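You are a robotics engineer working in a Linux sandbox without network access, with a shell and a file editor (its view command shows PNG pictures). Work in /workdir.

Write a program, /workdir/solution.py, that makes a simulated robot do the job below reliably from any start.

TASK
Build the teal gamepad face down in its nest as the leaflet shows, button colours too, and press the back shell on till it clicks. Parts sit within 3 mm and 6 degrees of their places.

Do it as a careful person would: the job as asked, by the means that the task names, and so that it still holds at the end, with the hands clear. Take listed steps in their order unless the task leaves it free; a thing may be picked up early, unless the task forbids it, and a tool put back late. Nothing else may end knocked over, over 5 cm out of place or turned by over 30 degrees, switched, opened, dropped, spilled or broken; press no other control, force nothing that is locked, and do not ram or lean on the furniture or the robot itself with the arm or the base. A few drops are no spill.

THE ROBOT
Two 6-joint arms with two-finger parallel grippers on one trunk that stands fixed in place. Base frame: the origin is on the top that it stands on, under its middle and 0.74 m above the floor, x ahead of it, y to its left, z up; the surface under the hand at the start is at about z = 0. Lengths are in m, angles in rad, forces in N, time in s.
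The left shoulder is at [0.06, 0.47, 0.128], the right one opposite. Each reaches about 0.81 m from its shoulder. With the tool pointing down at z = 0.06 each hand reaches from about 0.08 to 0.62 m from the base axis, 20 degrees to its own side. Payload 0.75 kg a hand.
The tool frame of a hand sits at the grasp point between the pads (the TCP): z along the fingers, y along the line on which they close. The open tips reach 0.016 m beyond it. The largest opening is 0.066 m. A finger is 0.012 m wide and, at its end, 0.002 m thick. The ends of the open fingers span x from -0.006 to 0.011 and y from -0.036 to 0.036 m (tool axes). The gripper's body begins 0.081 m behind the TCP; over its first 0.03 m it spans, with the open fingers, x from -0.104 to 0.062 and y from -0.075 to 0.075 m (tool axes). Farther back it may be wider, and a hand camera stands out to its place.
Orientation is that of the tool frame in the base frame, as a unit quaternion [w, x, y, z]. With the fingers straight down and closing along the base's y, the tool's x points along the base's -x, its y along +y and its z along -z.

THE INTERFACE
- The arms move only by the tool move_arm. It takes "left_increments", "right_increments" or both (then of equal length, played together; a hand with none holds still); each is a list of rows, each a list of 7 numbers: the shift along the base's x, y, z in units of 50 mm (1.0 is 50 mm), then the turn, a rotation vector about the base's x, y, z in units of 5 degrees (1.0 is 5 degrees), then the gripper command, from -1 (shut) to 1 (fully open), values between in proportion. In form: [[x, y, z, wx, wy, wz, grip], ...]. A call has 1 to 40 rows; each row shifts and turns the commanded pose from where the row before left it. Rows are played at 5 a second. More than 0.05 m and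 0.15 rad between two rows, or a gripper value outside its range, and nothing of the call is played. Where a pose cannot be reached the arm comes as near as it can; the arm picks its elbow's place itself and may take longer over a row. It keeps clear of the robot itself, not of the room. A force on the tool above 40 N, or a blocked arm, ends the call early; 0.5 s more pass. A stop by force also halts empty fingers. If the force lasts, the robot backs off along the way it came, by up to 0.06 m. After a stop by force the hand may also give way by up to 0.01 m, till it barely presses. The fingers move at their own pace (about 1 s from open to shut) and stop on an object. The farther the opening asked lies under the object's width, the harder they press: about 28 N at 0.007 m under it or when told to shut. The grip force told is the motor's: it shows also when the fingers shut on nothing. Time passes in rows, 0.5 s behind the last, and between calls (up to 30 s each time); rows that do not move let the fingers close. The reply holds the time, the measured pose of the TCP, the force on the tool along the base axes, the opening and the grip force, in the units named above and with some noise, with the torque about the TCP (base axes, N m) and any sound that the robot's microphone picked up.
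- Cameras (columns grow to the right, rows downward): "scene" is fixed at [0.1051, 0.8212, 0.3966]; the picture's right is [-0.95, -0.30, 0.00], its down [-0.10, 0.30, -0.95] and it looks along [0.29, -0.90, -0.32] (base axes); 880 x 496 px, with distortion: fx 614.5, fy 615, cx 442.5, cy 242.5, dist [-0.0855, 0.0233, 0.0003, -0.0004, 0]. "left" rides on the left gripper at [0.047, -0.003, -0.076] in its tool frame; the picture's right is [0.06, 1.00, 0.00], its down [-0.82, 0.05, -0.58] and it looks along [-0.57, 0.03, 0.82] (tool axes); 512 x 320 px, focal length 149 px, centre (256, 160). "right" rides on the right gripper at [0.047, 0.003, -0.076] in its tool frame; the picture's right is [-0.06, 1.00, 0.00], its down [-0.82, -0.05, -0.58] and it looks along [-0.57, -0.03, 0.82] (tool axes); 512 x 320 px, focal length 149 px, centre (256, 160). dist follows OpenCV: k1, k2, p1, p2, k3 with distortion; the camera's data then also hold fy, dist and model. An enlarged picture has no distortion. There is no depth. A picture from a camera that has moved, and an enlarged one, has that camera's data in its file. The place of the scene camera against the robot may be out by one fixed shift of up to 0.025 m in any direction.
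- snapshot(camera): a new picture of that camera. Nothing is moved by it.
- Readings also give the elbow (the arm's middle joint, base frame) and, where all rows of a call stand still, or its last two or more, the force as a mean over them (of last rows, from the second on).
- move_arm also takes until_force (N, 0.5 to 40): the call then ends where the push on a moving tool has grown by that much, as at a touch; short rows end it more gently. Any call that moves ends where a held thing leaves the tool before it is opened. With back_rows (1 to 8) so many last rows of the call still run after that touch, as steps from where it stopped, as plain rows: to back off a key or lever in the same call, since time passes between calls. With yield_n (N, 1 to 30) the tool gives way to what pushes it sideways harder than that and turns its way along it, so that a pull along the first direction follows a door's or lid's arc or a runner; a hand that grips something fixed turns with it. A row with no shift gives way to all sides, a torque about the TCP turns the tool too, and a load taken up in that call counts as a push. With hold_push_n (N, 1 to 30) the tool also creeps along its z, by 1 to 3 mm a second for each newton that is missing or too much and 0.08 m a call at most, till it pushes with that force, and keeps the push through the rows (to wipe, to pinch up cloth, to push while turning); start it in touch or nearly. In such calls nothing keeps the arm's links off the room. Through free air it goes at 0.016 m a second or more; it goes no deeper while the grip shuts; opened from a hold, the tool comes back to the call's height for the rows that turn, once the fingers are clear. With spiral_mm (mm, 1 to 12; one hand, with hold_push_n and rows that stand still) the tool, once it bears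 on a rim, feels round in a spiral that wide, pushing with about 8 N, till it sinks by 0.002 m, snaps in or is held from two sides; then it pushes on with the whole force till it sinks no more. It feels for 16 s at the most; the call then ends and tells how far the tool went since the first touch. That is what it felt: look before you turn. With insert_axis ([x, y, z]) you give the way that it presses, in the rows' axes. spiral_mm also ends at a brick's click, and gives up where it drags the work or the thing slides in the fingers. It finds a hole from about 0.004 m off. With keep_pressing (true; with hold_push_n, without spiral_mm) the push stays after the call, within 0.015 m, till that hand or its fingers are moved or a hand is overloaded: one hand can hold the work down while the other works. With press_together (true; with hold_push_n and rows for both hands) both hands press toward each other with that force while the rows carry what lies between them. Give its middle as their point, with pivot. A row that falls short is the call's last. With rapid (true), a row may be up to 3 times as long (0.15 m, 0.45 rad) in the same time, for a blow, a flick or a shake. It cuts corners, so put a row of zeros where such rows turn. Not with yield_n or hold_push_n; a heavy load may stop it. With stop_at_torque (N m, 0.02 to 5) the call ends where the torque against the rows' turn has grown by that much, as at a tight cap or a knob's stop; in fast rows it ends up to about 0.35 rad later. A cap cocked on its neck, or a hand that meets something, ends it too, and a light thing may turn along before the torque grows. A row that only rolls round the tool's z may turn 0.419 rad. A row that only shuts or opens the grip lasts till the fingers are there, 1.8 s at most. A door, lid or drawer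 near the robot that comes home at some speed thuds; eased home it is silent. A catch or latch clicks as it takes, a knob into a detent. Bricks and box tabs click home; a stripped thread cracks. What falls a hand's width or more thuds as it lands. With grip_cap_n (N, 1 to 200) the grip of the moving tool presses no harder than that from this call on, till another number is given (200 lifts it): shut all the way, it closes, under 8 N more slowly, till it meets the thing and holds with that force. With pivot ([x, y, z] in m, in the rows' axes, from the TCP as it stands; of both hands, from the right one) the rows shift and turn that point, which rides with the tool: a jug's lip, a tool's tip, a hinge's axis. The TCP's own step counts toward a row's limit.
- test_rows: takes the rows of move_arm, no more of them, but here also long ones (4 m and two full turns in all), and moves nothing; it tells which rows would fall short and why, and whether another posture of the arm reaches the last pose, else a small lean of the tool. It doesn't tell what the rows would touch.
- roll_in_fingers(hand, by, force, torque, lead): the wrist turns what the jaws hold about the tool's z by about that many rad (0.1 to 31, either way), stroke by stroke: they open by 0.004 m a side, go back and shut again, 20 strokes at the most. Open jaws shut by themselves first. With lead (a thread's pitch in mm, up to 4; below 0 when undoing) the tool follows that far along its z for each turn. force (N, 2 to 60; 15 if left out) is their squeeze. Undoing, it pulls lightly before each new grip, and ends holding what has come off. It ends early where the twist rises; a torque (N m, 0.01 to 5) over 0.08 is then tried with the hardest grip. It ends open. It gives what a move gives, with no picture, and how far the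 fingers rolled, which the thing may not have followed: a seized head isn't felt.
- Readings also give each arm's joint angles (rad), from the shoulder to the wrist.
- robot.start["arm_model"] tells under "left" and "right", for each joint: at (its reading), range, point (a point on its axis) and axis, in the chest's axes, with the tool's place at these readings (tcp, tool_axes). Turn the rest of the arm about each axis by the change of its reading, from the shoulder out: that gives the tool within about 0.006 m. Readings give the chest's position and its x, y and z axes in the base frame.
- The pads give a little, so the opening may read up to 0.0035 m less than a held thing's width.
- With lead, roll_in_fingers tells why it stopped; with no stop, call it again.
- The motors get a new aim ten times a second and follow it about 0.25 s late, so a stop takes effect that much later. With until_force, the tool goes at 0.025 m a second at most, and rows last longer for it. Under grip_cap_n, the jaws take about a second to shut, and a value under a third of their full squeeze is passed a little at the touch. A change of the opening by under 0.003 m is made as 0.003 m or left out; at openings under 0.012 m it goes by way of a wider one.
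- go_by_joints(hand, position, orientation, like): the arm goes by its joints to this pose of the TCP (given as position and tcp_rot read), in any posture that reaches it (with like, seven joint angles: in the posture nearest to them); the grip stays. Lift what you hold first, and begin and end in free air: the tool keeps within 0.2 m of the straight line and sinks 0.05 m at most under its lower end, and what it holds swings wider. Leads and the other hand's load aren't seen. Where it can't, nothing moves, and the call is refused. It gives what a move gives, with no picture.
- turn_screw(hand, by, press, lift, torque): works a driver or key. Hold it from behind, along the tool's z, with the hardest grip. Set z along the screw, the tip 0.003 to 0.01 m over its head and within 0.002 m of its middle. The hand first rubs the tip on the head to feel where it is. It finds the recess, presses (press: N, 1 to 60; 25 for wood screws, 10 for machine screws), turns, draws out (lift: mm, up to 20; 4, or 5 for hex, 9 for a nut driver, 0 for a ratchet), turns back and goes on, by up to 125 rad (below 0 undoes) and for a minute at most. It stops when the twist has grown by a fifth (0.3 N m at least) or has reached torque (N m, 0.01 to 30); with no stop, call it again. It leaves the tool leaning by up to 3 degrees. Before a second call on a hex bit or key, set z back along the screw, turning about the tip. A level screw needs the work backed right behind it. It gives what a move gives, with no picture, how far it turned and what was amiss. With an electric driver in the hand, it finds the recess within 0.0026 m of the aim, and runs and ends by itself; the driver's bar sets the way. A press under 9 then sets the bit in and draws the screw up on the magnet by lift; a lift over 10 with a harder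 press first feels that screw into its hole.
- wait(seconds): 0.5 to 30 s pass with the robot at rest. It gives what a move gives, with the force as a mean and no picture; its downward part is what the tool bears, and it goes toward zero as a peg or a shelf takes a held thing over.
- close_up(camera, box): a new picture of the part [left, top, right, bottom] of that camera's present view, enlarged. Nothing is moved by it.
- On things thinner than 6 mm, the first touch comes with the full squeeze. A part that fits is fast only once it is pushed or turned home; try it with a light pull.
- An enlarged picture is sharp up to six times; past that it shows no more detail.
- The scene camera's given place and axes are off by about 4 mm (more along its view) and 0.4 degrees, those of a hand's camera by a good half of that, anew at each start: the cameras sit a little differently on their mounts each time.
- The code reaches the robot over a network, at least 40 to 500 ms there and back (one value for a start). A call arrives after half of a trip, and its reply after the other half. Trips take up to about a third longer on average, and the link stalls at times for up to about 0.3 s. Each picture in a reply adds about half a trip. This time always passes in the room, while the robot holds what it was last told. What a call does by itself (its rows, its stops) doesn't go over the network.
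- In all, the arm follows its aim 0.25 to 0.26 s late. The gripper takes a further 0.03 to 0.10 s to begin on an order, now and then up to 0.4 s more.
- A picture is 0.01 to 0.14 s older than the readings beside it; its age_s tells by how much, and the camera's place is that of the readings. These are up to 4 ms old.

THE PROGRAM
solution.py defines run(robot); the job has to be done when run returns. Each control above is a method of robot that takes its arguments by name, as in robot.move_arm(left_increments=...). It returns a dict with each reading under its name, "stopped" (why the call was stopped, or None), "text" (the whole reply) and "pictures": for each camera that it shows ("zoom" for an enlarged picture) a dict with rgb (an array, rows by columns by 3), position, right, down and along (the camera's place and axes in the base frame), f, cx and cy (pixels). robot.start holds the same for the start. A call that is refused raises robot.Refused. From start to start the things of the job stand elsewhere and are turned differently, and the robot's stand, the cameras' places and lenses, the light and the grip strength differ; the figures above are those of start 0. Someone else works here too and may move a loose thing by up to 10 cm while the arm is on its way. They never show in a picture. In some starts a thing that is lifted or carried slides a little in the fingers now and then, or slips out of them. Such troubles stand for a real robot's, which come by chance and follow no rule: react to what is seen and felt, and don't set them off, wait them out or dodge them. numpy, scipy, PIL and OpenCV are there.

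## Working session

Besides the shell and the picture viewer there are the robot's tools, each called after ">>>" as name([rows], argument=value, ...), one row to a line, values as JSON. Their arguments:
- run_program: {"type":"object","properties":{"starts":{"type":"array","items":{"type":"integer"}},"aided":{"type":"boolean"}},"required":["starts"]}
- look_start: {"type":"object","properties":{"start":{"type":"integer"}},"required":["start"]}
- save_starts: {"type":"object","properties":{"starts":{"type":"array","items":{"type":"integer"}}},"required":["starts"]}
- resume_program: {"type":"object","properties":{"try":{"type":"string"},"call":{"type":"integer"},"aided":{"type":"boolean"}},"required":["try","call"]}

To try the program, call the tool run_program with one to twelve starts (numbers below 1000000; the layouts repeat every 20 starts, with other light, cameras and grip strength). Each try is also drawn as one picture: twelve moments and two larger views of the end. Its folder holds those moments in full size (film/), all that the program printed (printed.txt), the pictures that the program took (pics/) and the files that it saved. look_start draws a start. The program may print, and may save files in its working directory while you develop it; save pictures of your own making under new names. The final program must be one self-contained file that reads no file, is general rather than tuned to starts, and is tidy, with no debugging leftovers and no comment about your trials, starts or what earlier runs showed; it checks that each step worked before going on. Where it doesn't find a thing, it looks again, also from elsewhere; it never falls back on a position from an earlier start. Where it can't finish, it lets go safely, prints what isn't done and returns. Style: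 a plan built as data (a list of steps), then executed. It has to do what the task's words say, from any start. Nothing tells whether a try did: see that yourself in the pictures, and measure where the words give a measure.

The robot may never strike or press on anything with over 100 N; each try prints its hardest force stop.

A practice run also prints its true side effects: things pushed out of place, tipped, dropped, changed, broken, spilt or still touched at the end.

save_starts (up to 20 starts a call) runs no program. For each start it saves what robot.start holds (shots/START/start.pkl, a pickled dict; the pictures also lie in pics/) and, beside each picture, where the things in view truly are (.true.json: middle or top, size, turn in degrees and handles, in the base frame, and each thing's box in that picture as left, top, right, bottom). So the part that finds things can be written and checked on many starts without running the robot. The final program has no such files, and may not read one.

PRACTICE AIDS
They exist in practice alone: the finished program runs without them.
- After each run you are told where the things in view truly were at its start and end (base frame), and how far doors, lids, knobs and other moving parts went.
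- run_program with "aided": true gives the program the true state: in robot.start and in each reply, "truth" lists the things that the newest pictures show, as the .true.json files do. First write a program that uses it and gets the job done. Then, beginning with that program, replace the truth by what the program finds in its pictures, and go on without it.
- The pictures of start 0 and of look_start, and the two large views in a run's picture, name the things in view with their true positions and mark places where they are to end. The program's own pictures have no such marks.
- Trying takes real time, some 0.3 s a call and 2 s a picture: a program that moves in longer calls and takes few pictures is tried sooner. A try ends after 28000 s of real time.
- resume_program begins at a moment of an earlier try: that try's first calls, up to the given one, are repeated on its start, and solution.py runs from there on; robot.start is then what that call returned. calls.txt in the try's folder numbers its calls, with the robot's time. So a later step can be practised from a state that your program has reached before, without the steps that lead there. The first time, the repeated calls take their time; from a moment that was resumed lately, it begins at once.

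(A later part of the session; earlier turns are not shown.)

>>> run_program(starts=[303,1096,1033,1092,1061,1083,1049,1076,1006,1078])

```text
start 303: the program ran to its end; ended at 1085 s after 521 calls; force stops 0; side effects: none; picture: runs/040_start303/film.png
truly, at the start (base frame, m): red pad button middle [0.371, -0.19, 0.013], turned -31.0 degrees; yellow pad button middle [0.396, -0.13, 0.013], turned 25.0 degrees; blue pad button middle [0.459, 0.043, 0.013], turned 94.0 degrees; green pad button middle [0.49, -0.155, 0.007], turned 103.0 degrees; direction cross middle [0.237, 0.15, 0.014], turned 66.0 degrees; contact pad middle [0.305, 0.14, 0.016], turned -90.0 degrees; contact pad middle [0.305, 0.2, 0.016], turned -90.0 degrees; main board middle [0.43, -0.235, 0.022], turned -90.0 degrees; flat battery middle [0.362, -0.254, 0.011], turned 74.0 degrees; upright rumble motor middle [0.445, -0.142, 0.017], turned -80.0 degrees; upright rumble motor middle [0.254, -0.279, 0.017], turned -17.0 degrees; teal back shell middle [0.416, 0.145, 0.015], turned -90.0 degrees; front shell middle [0.328, -0.05, 0.032], turned -90.0 degrees; grey work board middle [0.35, -0.05, 0.022], turned -90.0 degrees; teal gamepad leaflet middle [0.617, -0.057, 0.133], turned -90.0 degrees; yellow cloth middle [0.299, 0.502, 0.023], its own corners [[0.297, 0.508, 0.001], [0.269, 0.407, 0.001], [0.282, 0.477, 0.06], [0.32, 0.62, 0.001]], 22% lying open
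truly, at the end (base frame, m): red pad button middle [0.366, -0.001, 0.025], turned -79.0 degrees; yellow pad button middle [0.353, 0.013, 0.025], turned -11.0 degrees; blue pad button middle [0.34, 0.0, 0.025], turned 146.0 degrees; direction cross middle [0.353, -0.097, 0.026], turned -180.0 degrees; contact pad middle [0.353, -0.097, 0.033], turned -167.0 degrees; contact pad middle [0.353, 0.0, 0.033], turned -40.0 degrees; main board middle [0.347, -0.049, 0.026], turned -90.0 degrees; flat battery middle [0.343, -0.049, 0.042], turned -90.0 degrees; upright rumble motor middle [0.302, 0.017, 0.038], turned -91.0 degrees; teal back shell middle [0.331, -0.048, 0.044], turned -90.0 degrees; yellow cloth middle [0.299, 0.502, 0.023], its own corners [[0.297, 0.508, 0.001], [0.269, 0.407, 0.001], [0.282, 0.477, 0.06], [0.32, 0.62, 0.001]], 22% lying open; blue jack plug middle [0.438, -0.476, 0.006], turned -90.0 degrees; blue patch lead middle [0.304, -0.578, 0.002]; yellow patch lead middle [0.329, -0.578, 0.002]; white patch lead middle [0.354, -0.578, 0.002]; yellow jack plug middle [0.466, -0.494, 0.006], turned -90.0 degrees
[38] The leaflet shows: {'far': 'red', 'left': 'yellow', 'near': 'blue', 'right': 'green'}
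[520] The back shell has clicked home.
[521] sim 1085 real 1889 cpu 239

start 1096: the program ran to its end; ended at 1531 s after 725 calls; force stops 0; side effects: none; picture: runs/040_start1096/film.png
truly, at the start (base frame, m): red pad button middle [0.384, -0.284, 0.013], turned 102.0 degrees; yellow pad button middle [0.454, -0.033, 0.013], turned 97.0 degrees; green pad button middle [0.498, -0.297, 0.006], turned -96.0 degrees; direction cross middle [0.233, 0.001, 0.014], turned -40.0 degrees; contact pad middle [0.305, 0.09, 0.016], turned -90.0 degrees; contact pad middle [0.305, 0.15, 0.016], turned -90.0 degrees; main board middle [0.43, -0.285, 0.022], turned -90.0 degrees; flat battery middle [0.345, -0.315, 0.011], turned -90.0 degrees; upright rumble motor middle [0.453, -0.104, 0.017], turned -34.0 degrees; upright rumble motor middle [0.233, -0.204, 0.017], turned 126.0 degrees; teal back shell middle [0.416, 0.095, 0.015], turned -90.0 degrees; yellow cloth middle [0.299, 0.451, 0.023], its own corners [[0.298, 0.458, 0.001], [0.269, 0.357, 0.001], [0.282, 0.427, 0.06], [0.32, 0.569, 0.001]], 22% lying open; front shell middle [0.328, -0.1, 0.032], turned -90.0 degrees; grey work board middle [0.35, -0.1, 0.022], turned -90.0 degrees; teal gamepad leaflet middle [0.618, -0.069, 0.133], turned -91.0 degrees
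truly, at the end (base frame, m): yellow pad button middle [0.353, -0.038, 0.025], turned -56.0 degrees; contact pad middle [0.353, -0.147, 0.033], turned -134.0 degrees; contact pad middle [0.353, -0.051, 0.033], turned -53.0 degrees; upright rumble motor middle [0.302, -0.033, 0.038], turned -88.0 degrees; teal back shell middle [0.33, -0.098, 0.044], turned -90.0 degrees; yellow cloth middle [0.299, 0.451, 0.023], its own corners [[0.298, 0.458, 0.001], [0.269, 0.357, 0.001], [0.282, 0.427, 0.06], [0.32, 0.569, 0.001]], 22% lying open; blue jack plug middle [0.438, -0.526, 0.006], turned -90.0 degrees; blue patch lead middle [0.303, -0.628, 0.002]; front shell middle [0.33, -0.098, 0.032], turned -90.0 degrees; yellow patch lead middle [0.328, -0.628, 0.002]; yellow jack plug middle [0.466, -0.544, 0.006], turned -90.0 degrees; white patch lead middle [0.354, -0.628, 0.002]; grey work board middle [0.352, -0.098, 0.022], turned -90.0 degrees; red patch lead middle [0.381, -0.628, 0.002]; green patch lead middle [0.408, -0.628, 0.002]; white jack plug middle [0.494, -0.562, 0.006], turned -90.0 degrees
[38] The leaflet shows: {'far': 'red', 'left': 'yellow', 'near': 'blue', 'right': 'green'}
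[428] Trouble: the right arm was stopped in row 10 (right hand): the held thing left the tool.
[506] Trouble: the right arm was stopped in row 6 (right hand): the held thing left the tool.
[724] The back shell has clicked home.
[725] sim 1531 real 2497 cpu 520

start 1033: the program ran to its end; ended at 1138 s after 603 calls; force stops 0; side effects: none; picture: runs/040_start1033/film.png
truly, at the start (base frame, m): red pad button middle [0.425, -0.034, 0.013], turned 12.0 degrees; yellow pad button middle [0.449, 0.022, 0.006], turned 136.0 degrees; blue pad button middle [0.449, -0.088, 0.006], turned 91.0 degrees; green pad button middle [0.379, -0.048, 0.013], turned 118.0 degrees; direction cross middle [0.185, 0.189, 0.014], turned -19.0 degrees; contact pad middle [0.255, 0.24, 0.016], turned -90.0 degrees; contact pad middle [0.255, 0.3, 0.016], turned -90.0 degrees; main board middle [0.38, -0.135, 0.022], turned -90.0 degrees; flat battery middle [0.295, -0.165, 0.011], turned -90.0 degrees; upright rumble motor middle [0.295, -0.085, 0.017], turned -90.0 degrees; upright rumble motor middle [0.12, 0.029, 0.011], turned -102.0 degrees; teal back shell middle [0.366, 0.245, 0.015], turned -90.0 degrees; front shell middle [0.278, 0.05, 0.032], turned -90.0 degrees; grey work board middle [0.3, 0.05, 0.022], turned -90.0 degrees; teal gamepad leaflet middle [0.567, 0.071, 0.133], turned -89.0 degrees; blue jack plug middle [0.388, -0.376, 0.006], turned -90.0 degrees
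truly, at the end (base frame, m): green pad button middle [0.303, 0.082, 0.025], turned 79.0 degrees; direction cross middle [0.303, -0.001, 0.026], turned -90.0 degrees; contact pad middle [0.303, -0.001, 0.033], turned -163.0 degrees; contact pad middle [0.304, 0.095, 0.033], turned -36.0 degrees; main board middle [0.298, 0.047, 0.026], turned -91.0 degrees; flat battery middle [0.293, 0.047, 0.042], turned -91.0 degrees; upright rumble motor middle [0.253, -0.019, 0.038], turned -90.0 degrees; teal back shell middle [0.281, 0.046, 0.044], turned -90.0 degrees; blue patch lead middle [0.254, -0.478, 0.002]; yellow patch lead middle [0.279, -0.478, 0.002]; white patch lead middle [0.304, -0.478, 0.002]; blue jack plug middle [0.388, -0.376, 0.006], turned -90.0 degrees; red patch lead middle [0.331, -0.478, 0.002]; green patch lead middle [0.358, -0.478, 0.002]; yellow jack plug middle [0.416, -0.394, 0.006], turned -90.0 degrees; white jack plug middle [0.444, -0.412, 0.006], turned -90.0 degrees
[39] The leaflet shows: {'far': 'red', 'left': 'yellow', 'near': 'blue', 'right': 'green'}
[416] Trouble: the right motor is no longer where it was.
[602] The back shell has clicked home.
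[603] sim 1138 real 1939 cpu 268

start 1092: the program ran to its end; ended at 1175 s after 574 calls; force stops 0; side effects: none; picture: runs/040_start1092/film.png
truly, at the start (base frame, m): red pad button middle [0.393, -0.027, 0.013], turned 6.0 degrees; yellow pad button middle [0.363, -0.15, 0.013], turned -146.0 degrees; blue pad button middle [0.475, -0.138, 0.013], turned 41.0 degrees; green pad button middle [0.491, -0.082, 0.006], turned -74.0 degrees; direction cross middle [0.234, 0.124, 0.014], turned 102.0 degrees; contact pad middle [0.305, 0.14, 0.016], turned -90.0 degrees; contact pad middle [0.305, 0.2, 0.016], turned -90.0 degrees; main board middle [0.43, -0.235, 0.022], turned -90.0 degrees; flat battery middle [0.345, -0.265, 0.011], turned -90.0 degrees; upright rumble motor middle [0.345, -0.185, 0.017], turned -90.0 degrees; upright rumble motor middle [0.247, -0.28, 0.017], turned -128.0 degrees; teal back shell middle [0.416, 0.145, 0.015], turned -90.0 degrees; front shell middle [0.328, -0.05, 0.032], turned -90.0 degrees; grey work board middle [0.35, -0.05, 0.022], turned -90.0 degrees; teal gamepad leaflet middle [0.614, -0.08, 0.133], turned -93.0 degrees; blue jack plug middle [0.438, -0.476, 0.006], turned -90.0 degrees
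truly, at the end (base frame, m): red pad button middle [0.366, 0.001, 0.025], turned -146.0 degrees; yellow pad button middle [0.353, 0.014, 0.025], turned -169.0 degrees; direction cross middle [0.353, -0.095, 0.026], turned 0.0 degrees; contact pad middle [0.353, -0.096, 0.033], turned -166.0 degrees; contact pad middle [0.353, 0.001, 0.033], turned -35.0 degrees; main board middle [0.347, -0.047, 0.026], turned -89.0 degrees; flat battery middle [0.342, -0.048, 0.042], turned -89.0 degrees; upright rumble motor middle [0.302, 0.018, 0.038], turned -90.0 degrees; teal back shell middle [0.331, -0.047, 0.044], turned -89.0 degrees; yellow cloth middle [0.299, 0.502, 0.023], its own corners [[0.297, 0.508, 0.001], [0.269, 0.407, 0.001], [0.282, 0.477, 0.06], [0.32, 0.62, 0.001]], 22% lying open; blue jack plug middle [0.438, -0.476, 0.006], turned -90.0 degrees; blue patch lead middle [0.304, -0.578, 0.002]; yellow patch lead middle [0.329, -0.578, 0.002]; white patch lead middle [0.354, -0.578, 0.002]; yellow jack plug middle [0.466, -0.494, 0.006], turned -90.0 degrees; red patch lead middle [0.381, -0.578, 0.002]
[38] The leaflet shows: {'far': 'red', 'left': 'yellow', 'near': 'blue', 'right': 'green'}
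[152] Trouble: the green button is no longer where it was.
[197] Trouble: the green button has shifted in the fingers.
[573] The back shell has clicked home.
[574] sim 1175 real 1909 cpu 235

start 1061: the program ran to its end; ended at 967 s after 541 calls; force stops 0; side effects: none; picture: runs/040_start1061/film.png
truly, at the start (base frame, m): red pad button middle [0.386, 0.026, 0.013], turned -133.0 degrees; yellow pad button middle [0.477, -0.152, 0.013], turned -13.0 degrees; blue pad button middle [0.393, -0.034, 0.013], turned 0.0 degrees; green pad button middle [0.379, -0.174, 0.013], turned -115.0 degrees; direction cross middle [0.235, 0.106, 0.014], turned 112.0 degrees; contact pad middle [0.305, 0.14, 0.016], turned -90.0 degrees; contact pad middle [0.305, 0.2, 0.016], turned -90.0 degrees; main board middle [0.43, -0.235, 0.022], turned -90.0 degrees; flat battery middle [0.345, -0.265, 0.011], turned -90.0 degrees; upright rumble motor middle [0.499, -0.003, 0.011], turned -94.0 degrees; upright rumble motor middle [0.209, -0.241, 0.011], turned 6.0 degrees; teal back shell middle [0.416, 0.145, 0.015], turned -90.0 degrees; front shell middle [0.328, -0.05, 0.032], turned -90.0 degrees; grey work board middle [0.35, -0.05, 0.022], turned -90.0 degrees; teal gamepad leaflet middle [0.614, 0.03, 0.133], turned -89.0 degrees; blue jack plug middle [0.438, -0.476, 0.006], turned -90.0 degrees
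truly, at the end (base frame, m): red pad button middle [0.366, -0.001, 0.025], turned -4.0 degrees; blue pad button middle [0.34, -0.001, 0.025], turned 34.0 degrees; green pad button middle [0.353, -0.014, 0.025], turned -21.0 degrees; direction cross middle [0.353, -0.097, 0.026], turned 90.0 degrees; contact pad middle [0.353, -0.097, 0.033], turned -146.0 degrees; contact pad middle [0.352, -0.001, 0.033], turned -107.0 degrees; main board middle [0.347, -0.049, 0.026], turned -90.0 degrees; flat battery middle [0.342, -0.049, 0.042], turned -90.0 degrees; upright rumble motor middle [0.302, 0.016, 0.038], turned -92.0 degrees; teal back shell middle [0.33, -0.049, 0.044], turned -90.0 degrees; yellow cloth middle [0.299, 0.502, 0.023], its own corners [[0.297, 0.508, 0.001], [0.269, 0.407, 0.001], [0.282, 0.477, 0.06], [0.32, 0.62, 0.001]], 22% lying open; blue jack plug middle [0.438, -0.476, 0.006], turned -90.0 degrees; blue patch lead middle [0.304, -0.578, 0.002]; yellow patch lead middle [0.329, -0.578, 0.002]; white patch lead middle [0.354, -0.578, 0.002]; yellow jack plug middle [0.466, -0.494, 0.006], turned -90.0 degrees
[38] The leaflet shows: {'far': 'red', 'left': 'yellow', 'near': 'blue', 'right': 'green'}
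[540] The back shell has clicked home.
[541] sim 967 real 1737 cpu 246

start 1083: the program ran to its end; ended at 879 s after 461 calls; force stops 0; side effects: none; picture: runs/040_start1083/film.png
truly, at the start (base frame, m): red pad button middle [0.371, -0.19, 0.013], turned -31.0 degrees; yellow pad button middle [0.396, -0.13, 0.013], turned 25.0 degrees; blue pad button middle [0.459, 0.043, 0.013], turned 94.0 degrees; green pad button middle [0.49, -0.155, 0.007], turned 103.0 degrees; direction cross middle [0.237, 0.15, 0.014], turned 66.0 degrees; contact pad middle [0.305, 0.14, 0.016], turned -90.0 degrees; contact pad middle [0.305, 0.2, 0.016], turned -90.0 degrees; main board middle [0.43, -0.235, 0.022], turned -90.0 degrees; flat battery middle [0.362, -0.254, 0.011], turned 74.0 degrees; upright rumble motor middle [0.445, -0.142, 0.017], turned -80.0 degrees; upright rumble motor middle [0.254, -0.279, 0.017], turned -17.0 degrees; teal back shell middle [0.416, 0.145, 0.015], turned -90.0 degrees; front shell middle [0.328, -0.05, 0.032], turned -90.0 degrees; grey work board middle [0.35, -0.05, 0.022], turned -90.0 degrees; teal gamepad leaflet middle [0.617, -0.057, 0.133], turned -90.0 degrees; blue jack plug middle [0.438, -0.476, 0.006], turned -90.0 degrees
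truly, at the end (base frame, m): red pad button middle [0.366, 0.0, 0.025], turned -57.0 degrees; yellow pad button middle [0.352, 0.013, 0.025], turned 146.0 degrees; blue pad button middle [0.339, 0.0, 0.025], turned 146.0 degrees; direction cross middle [0.353, -0.096, 0.026], turned -180.0 degrees; contact pad middle [0.353, -0.096, 0.033], turned -173.0 degrees; contact pad middle [0.353, -0.001, 0.033], turned -107.0 degrees; main board middle [0.346, -0.049, 0.026], turned -89.0 degrees; flat battery middle [0.342, -0.049, 0.042], turned -89.0 degrees; upright rumble motor middle [0.301, 0.017, 0.038], turned -89.0 degrees; teal back shell middle [0.33, -0.048, 0.044], turned -90.0 degrees; yellow cloth middle [0.299, 0.502, 0.023], its own corners [[0.297, 0.508, 0.001], [0.269, 0.407, 0.001], [0.282, 0.477, 0.06], [0.32, 0.62, 0.001]], 22% lying open; blue jack plug middle [0.438, -0.476, 0.006], turned -90.0 degrees; blue patch lead middle [0.304, -0.578, 0.002]; yellow patch lead middle [0.329, -0.578, 0.002]; white patch lead middle [0.354, -0.578, 0.002]; yellow jack plug middle [0.466, -0.494, 0.006], turned -90.0 degrees
[38] The leaflet shows: {'far': 'red', 'left': 'yellow', 'near': 'blue', 'right': 'green'}
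[460] The back shell has clicked home.
[461] sim 879 real 1626 cpu 218

start 1049: the program ran to its end; ended at 1013 s after 495 calls; force stops 0; side effects: none; picture: runs/040_start1049/film.png
truly, at the start (base frame, m): red pad button middle [0.472, 0.043, 0.013], turned -84.0 degrees; yellow pad button middle [0.424, -0.003, 0.013], turned -163.0 degrees; blue pad button middle [0.419, -0.229, 0.013], turned 128.0 degrees; green pad button middle [0.405, 0.033, 0.013], turned -167.0 degrees; direction cross middle [0.233, -0.025, 0.014], turned 58.0 degrees; contact pad middle [0.305, 0.14, 0.016], turned -90.0 degrees; contact pad middle [0.305, 0.2, 0.016], turned -90.0 degrees; main board middle [0.496, -0.25, 0.013], turned -98.0 degrees; flat battery middle [0.367, -0.237, 0.011], turned -15.0 degrees; upright rumble motor middle [0.345, -0.185, 0.017], turned -90.0 degrees; upright rumble motor middle [0.242, -0.265, 0.017], turned 155.0 degrees; teal back shell middle [0.416, 0.145, 0.015], turned -90.0 degrees; front shell middle [0.328, -0.05, 0.032], turned -90.0 degrees; grey work board middle [0.35, -0.05, 0.022], turned -90.0 degrees; teal gamepad leaflet middle [0.619, 0.05, 0.133], turned -89.0 degrees; yellow cloth middle [0.299, 0.501, 0.023], its own corners [[0.298, 0.508, 0.001], [0.269, 0.407, 0.001], [0.282, 0.477, 0.06], [0.32, 0.619, 0.001]], 22% lying open
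truly, at the end (base frame, m): blue pad button middle [0.341, 0.001, 0.025], turned 113.0 degrees; direction cross middle [0.354, -0.095, 0.026], turned 180.0 degrees; contact pad middle [0.354, -0.095, 0.033], turned 180.0 degrees; contact pad middle [0.354, 0.001, 0.033], turned -26.0 degrees; flat battery middle [0.343, -0.047, 0.042], turned -89.0 degrees; upright rumble motor middle [0.303, 0.019, 0.038], turned -88.0 degrees; teal back shell middle [0.331, -0.046, 0.044], turned -90.0 degrees; yellow cloth middle [0.299, 0.501, 0.023], its own corners [[0.298, 0.508, 0.001], [0.269, 0.407, 0.001], [0.282, 0.477, 0.06], [0.32, 0.619, 0.001]], 22% lying open; blue jack plug middle [0.438, -0.476, 0.006], turned -90.0 degrees; blue patch lead middle [0.303, -0.578, 0.002]; yellow patch lead middle [0.328, -0.578, 0.002]; white patch lead middle [0.354, -0.578, 0.002]; yellow jack plug middle [0.466, -0.494, 0.006], turned -90.0 degrees; red patch lead middle [0.381, -0.578, 0.002]; green patch lead middle [0.408, -0.578, 0.002]; white jack plug middle [0.494, -0.512, 0.006], turned -90.0 degrees
[39] The leaflet shows: {'far': 'red', 'left': 'yellow', 'near': 'blue', 'right': 'green'}
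[494] The back shell has clicked home.
[495] sim 1013 real 1741 cpu 198

start 1076: the program ran to its end; ended at 1041 s after 599 calls; force stops 0; side effects: none; picture: runs/040_start1076/film.png
truly, at the start (base frame, m): red pad button middle [0.384, -0.284, 0.013], turned 102.0 degrees; yellow pad button middle [0.454, -0.033, 0.013], turned 97.0 degrees; blue pad button middle [0.383, -0.318, 0.013], turned -88.0 degrees; green pad button middle [0.498, -0.297, 0.006], turned -96.0 degrees; direction cross middle [0.233, 0.001, 0.014], turned -40.0 degrees; contact pad middle [0.305, 0.09, 0.016], turned -90.0 degrees; contact pad middle [0.305, 0.15, 0.016], turned -90.0 degrees; main board middle [0.43, -0.285, 0.022], turned -90.0 degrees; flat battery middle [0.345, -0.315, 0.011], turned -90.0 degrees; upright rumble motor middle [0.453, -0.104, 0.017], turned -34.0 degrees; upright rumble motor middle [0.233, -0.204, 0.017], turned 126.0 degrees; teal back shell middle [0.416, 0.095, 0.015], turned -90.0 degrees; front shell middle [0.328, -0.1, 0.032], turned -90.0 degrees; grey work board middle [0.35, -0.1, 0.022], turned -90.0 degrees; blue jack plug middle [0.438, -0.526, 0.006], turned -90.0 degrees; yellow jack plug middle [0.466, -0.544, 0.006], turned -90.0 degrees
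truly, at the end (base frame, m): red pad button middle [0.366, -0.05, 0.025], turned 101.0 degrees; yellow pad button middle [0.353, -0.037, 0.025], turned -53.0 degrees; blue pad button middle [0.34, -0.05, 0.025], turned -74.0 degrees; direction cross middle [0.353, -0.146, 0.026], turned -90.0 degrees; contact pad middle [0.353, -0.147, 0.033], turned -68.0 degrees; contact pad middle [0.353, -0.05, 0.033], turned -16.0 degrees; main board middle [0.347, -0.098, 0.026], turned -90.0 degrees; flat battery middle [0.342, -0.098, 0.042], turned -90.0 degrees; upright rumble motor middle [0.302, -0.033, 0.038], turned -90.0 degrees; upright rumble motor middle [0.302, -0.163, 0.038], turned -90.0 degrees; teal back shell middle [0.331, -0.098, 0.044], turned -90.0 degrees; yellow cloth middle [0.299, 0.451, 0.023], its own corners [[0.298, 0.458, 0.001], [0.269, 0.357, 0.001], [0.282, 0.427, 0.06], [0.32, 0.569, 0.001]], 22% lying open; blue jack plug middle [0.438, -0.526, 0.006], turned -90.0 degrees; blue patch lead middle [0.303, -0.628, 0.002]; yellow patch lead middle [0.328, -0.628, 0.002]; yellow jack plug middle [0.466, -0.544, 0.006], turned -90.0 degrees
[38] The leaflet shows: {'far': 'red', 'left': 'yellow', 'near': 'blue', 'right': 'green'}
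[146] Trouble: neither hand can take the green button on from where it is.
[332] Trouble: the right arm was stopped in row 12 (right hand): the held thing left the tool.
[513] Trouble: the battery does not sit right.
[598] The back shell has clicked home.
[599] sim 1041 real 1883 cpu 248

start 1006: the program ran to its end; ended at 1129 s after 542 calls; force stops 0; side effects: none; picture: runs/040_start1006/film.png
truly, at the start (base frame, m): red pad button middle [0.369, 0.036, 0.013], turned -77.0 degrees; yellow pad button middle [0.316, -0.091, 0.013], turned -153.0 degrees; blue pad button middle [0.419, 0.018, 0.013], turned 178.0 degrees; green pad button middle [0.36, 0.072, 0.013], turned -54.0 degrees; direction cross middle [0.189, 0.091, 0.014], turned -79.0 degrees; contact pad middle [0.255, 0.19, 0.016], turned -90.0 degrees; contact pad middle [0.255, 0.25, 0.016], turned -90.0 degrees; main board middle [0.38, -0.185, 0.022], turned -90.0 degrees; flat battery middle [0.295, -0.215, 0.011], turned -90.0 degrees; upright rumble motor middle [0.443, -0.179, 0.013], turned 29.0 degrees; upright rumble motor middle [0.141, -0.037, 0.011], turned -147.0 degrees; teal back shell middle [0.366, 0.195, 0.015], turned -90.0 degrees; front shell middle [0.278, 0.0, 0.032], turned -90.0 degrees; grey work board middle [0.3, 0.0, 0.022], turned -90.0 degrees; teal gamepad leaflet middle [0.565, 0.0, 0.133], turned -90.0 degrees; blue jack plug middle [0.388, -0.426, 0.006], turned -90.0 degrees
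truly, at the end (base frame, m): red pad button middle [0.316, 0.049, 0.025], turned -32.0 degrees; yellow pad button middle [0.303, 0.062, 0.025], turned -169.0 degrees; green pad button middle [0.303, 0.036, 0.025], turned 100.0 degrees; direction cross middle [0.303, -0.047, 0.026], turned -180.0 degrees; contact pad middle [0.303, -0.047, 0.033], turned -150.0 degrees; contact pad middle [0.303, 0.049, 0.033], turned -40.0 degrees; main board middle [0.297, 0.001, 0.026], turned -90.0 degrees; flat battery middle [0.292, 0.001, 0.042], turned -90.0 degrees; upright rumble motor middle [0.252, -0.064, 0.038], turned -91.0 degrees; teal back shell middle [0.281, 0.002, 0.044], turned -90.0 degrees; blue jack plug middle [0.388, -0.426, 0.006], turned -90.0 degrees; yellow cloth middle [0.249, 0.551, 0.023], its own corners [[0.248, 0.558, 0.001], [0.219, 0.457, 0.001], [0.232, 0.527, 0.06], [0.27, 0.669, 0.001]], 22% lying open; blue patch lead middle [0.253, -0.528, 0.002]; yellow patch lead middle [0.278, -0.528, 0.002]; white patch lead middle [0.304, -0.528, 0.002]; yellow jack plug middle [0.416, -0.444, 0.006], turned -90.0 degrees
[38] The leaflet shows: {'far': 'red', 'left': 'yellow', 'near': 'blue', 'right': 'green'}
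[455] Trouble: the battery does not sit right.
[541] The back shell has clicked home.
[542] sim 1129 real 1878 cpu 245

start 1078: the program ran to its end; ended at 1217 s after 536 calls; force stops 0; side effects: none; picture: runs/040_start1078/film.png
truly, at the start (base frame, m): red pad button middle [0.491, -0.119, 0.007], turned -11.0 degrees; yellow pad button middle [0.432, -0.068, 0.013], turned -150.0 degrees; blue pad button middle [0.478, -0.157, 0.013], turned -131.0 degrees; green pad button middle [0.38, -0.13, 0.013], turned -6.0 degrees; direction cross middle [0.247, 0.133, 0.014], turned 42.0 degrees; contact pad middle [0.305, 0.14, 0.016], turned -90.0 degrees; contact pad middle [0.305, 0.2, 0.016], turned -90.0 degrees; main board middle [0.43, -0.235, 0.022], turned -90.0 degrees; flat battery middle [0.345, -0.265, 0.011], turned -90.0 degrees; upright rumble motor middle [0.345, -0.185, 0.017], turned -90.0 degrees; upright rumble motor middle [0.254, -0.165, 0.017], turned 35.0 degrees; teal back shell middle [0.416, 0.145, 0.015], turned -90.0 degrees; front shell middle [0.328, -0.05, 0.032], turned -90.0 degrees; grey work board middle [0.35, -0.05, 0.022], turned -90.0 degrees; teal gamepad leaflet middle [0.621, -0.101, 0.133], turned -91.0 degrees; blue jack plug middle [0.438, -0.476, 0.006], turned -90.0 degrees
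truly, at the end (base frame, m): green pad button middle [0.353, -0.013, 0.025], turned -33.0 degrees; direction cross middle [0.353, -0.096, 0.026], turned -90.0 degrees; contact pad middle [0.353, -0.097, 0.033], turned -164.0 degrees; contact pad middle [0.353, 0.0, 0.033], turned -50.0 degrees; main board middle [0.347, -0.048, 0.026], turned -90.0 degrees; flat battery middle [0.342, -0.049, 0.042], turned -90.0 degrees; upright rumble motor middle [0.302, -0.113, 0.038], turned -92.0 degrees; upright rumble motor middle [0.302, 0.017, 0.038], turned -90.0 degrees; teal back shell middle [0.331, -0.048, 0.044], turned -90.0 degrees; yellow cloth middle [0.299, 0.501, 0.023], its own corners [[0.298, 0.508, 0.001], [0.269, 0.407, 0.001], [0.282, 0.477, 0.06], [0.32, 0.619, 0.001]], 22% lying open; blue jack plug middle [0.438, -0.476, 0.006], turned -90.0 degrees; blue patch lead middle [0.303, -0.578, 0.002]; yellow patch lead middle [0.328, -0.578, 0.002]; white patch lead middle [0.354, -0.578, 0.002]; yellow jack plug middle [0.466, -0.494, 0.006], turned -90.0 degrees; red patch lead middle [0.381, -0.578, 0.002]
[38] The leaflet shows: {'far': 'red', 'left': 'yellow', 'near': 'blue', 'right': 'green'}
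[399] Trouble: the right arm was stopped in row 5 (right hand): the held thing left the tool.
[535] The back shell has clicked home.
[536] sim 1217 real 2002 cpu 282
```

```bash
cd /workdir; ls; ls dev; cat dev/build.sh; wc -l src/*; ls -d */ | head; ls tries 2>/dev/null | tail -15
```

```text
dev
mont.py
pics
runs
shots
solution.py
src
start0
v
a1.py
a2.py
a3.py
a4.py
an1.py
an2.py
an3.py
ba.pkl
ba.py
base0.py
build.sh
dr.py
dsh.py
dv.py
dvm.py
e1.py
e10.py
e2.py
e3.py
e4.py
e5.py
e6.py
e7.py
e8.py
e9.py
e_tmp.py
ed.py
exp_hand.py
ins.py
j1.py
j10.py
j2.py
j3.py
j4.py
j5.py
j6.py
j7.py
j8.py
j9.py
kin.py
lv.py
mf.py
mf1.py
mf2.py
mf3.py
near.py
old_p6.py
pf.py
q.py
q1.py
rect.py
replay.py
res.py
res.sh
seg.sh
show.py
src_015
src_018
src_019
src_021
src_024
src_026
src_034
src_035
st.py
t1.py
t10.py
t11.py
t12.py
t13.py
t14.py
t15.py
t16.py
t17.py
t18.py
t19.py
t2.py
t20.py
t21.py
t22.py
t23.py
t24.py
t25.py
t26.py
t27.py
t28.py
t29.py
t3.py
t30.py
t31.py
t4.py
t5.py
t6.py
t7.py
t8.py
t9.py
wrap.py
x1.py
x2.py
x3.py
x4.py
x5.py
x_drop.py
x_stress.py
#!/bin/bash
# build.sh [experiment.py]  -> dev solution ; build.sh final -> clean solution
cd /workdir
if [ "$1" = final ]; then cat src/p*.py > solution.py; else cat src/p*.py dev/wrap.py $1 > solution.py; fi
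python3 -m py_compile solution.py && rm -rf __pycache__
   198 src/p1_geometry.py
   223 src/p2_models.py
   365 src/p3_vision.py
   263 src/p4_arms.py
   451 src/p5_planning.py
   230 src/p6_bench.py
   522 src/p7_job.py
  2252 total
dev/
pics/
runs/
shots/
src/
start0/
v/
```

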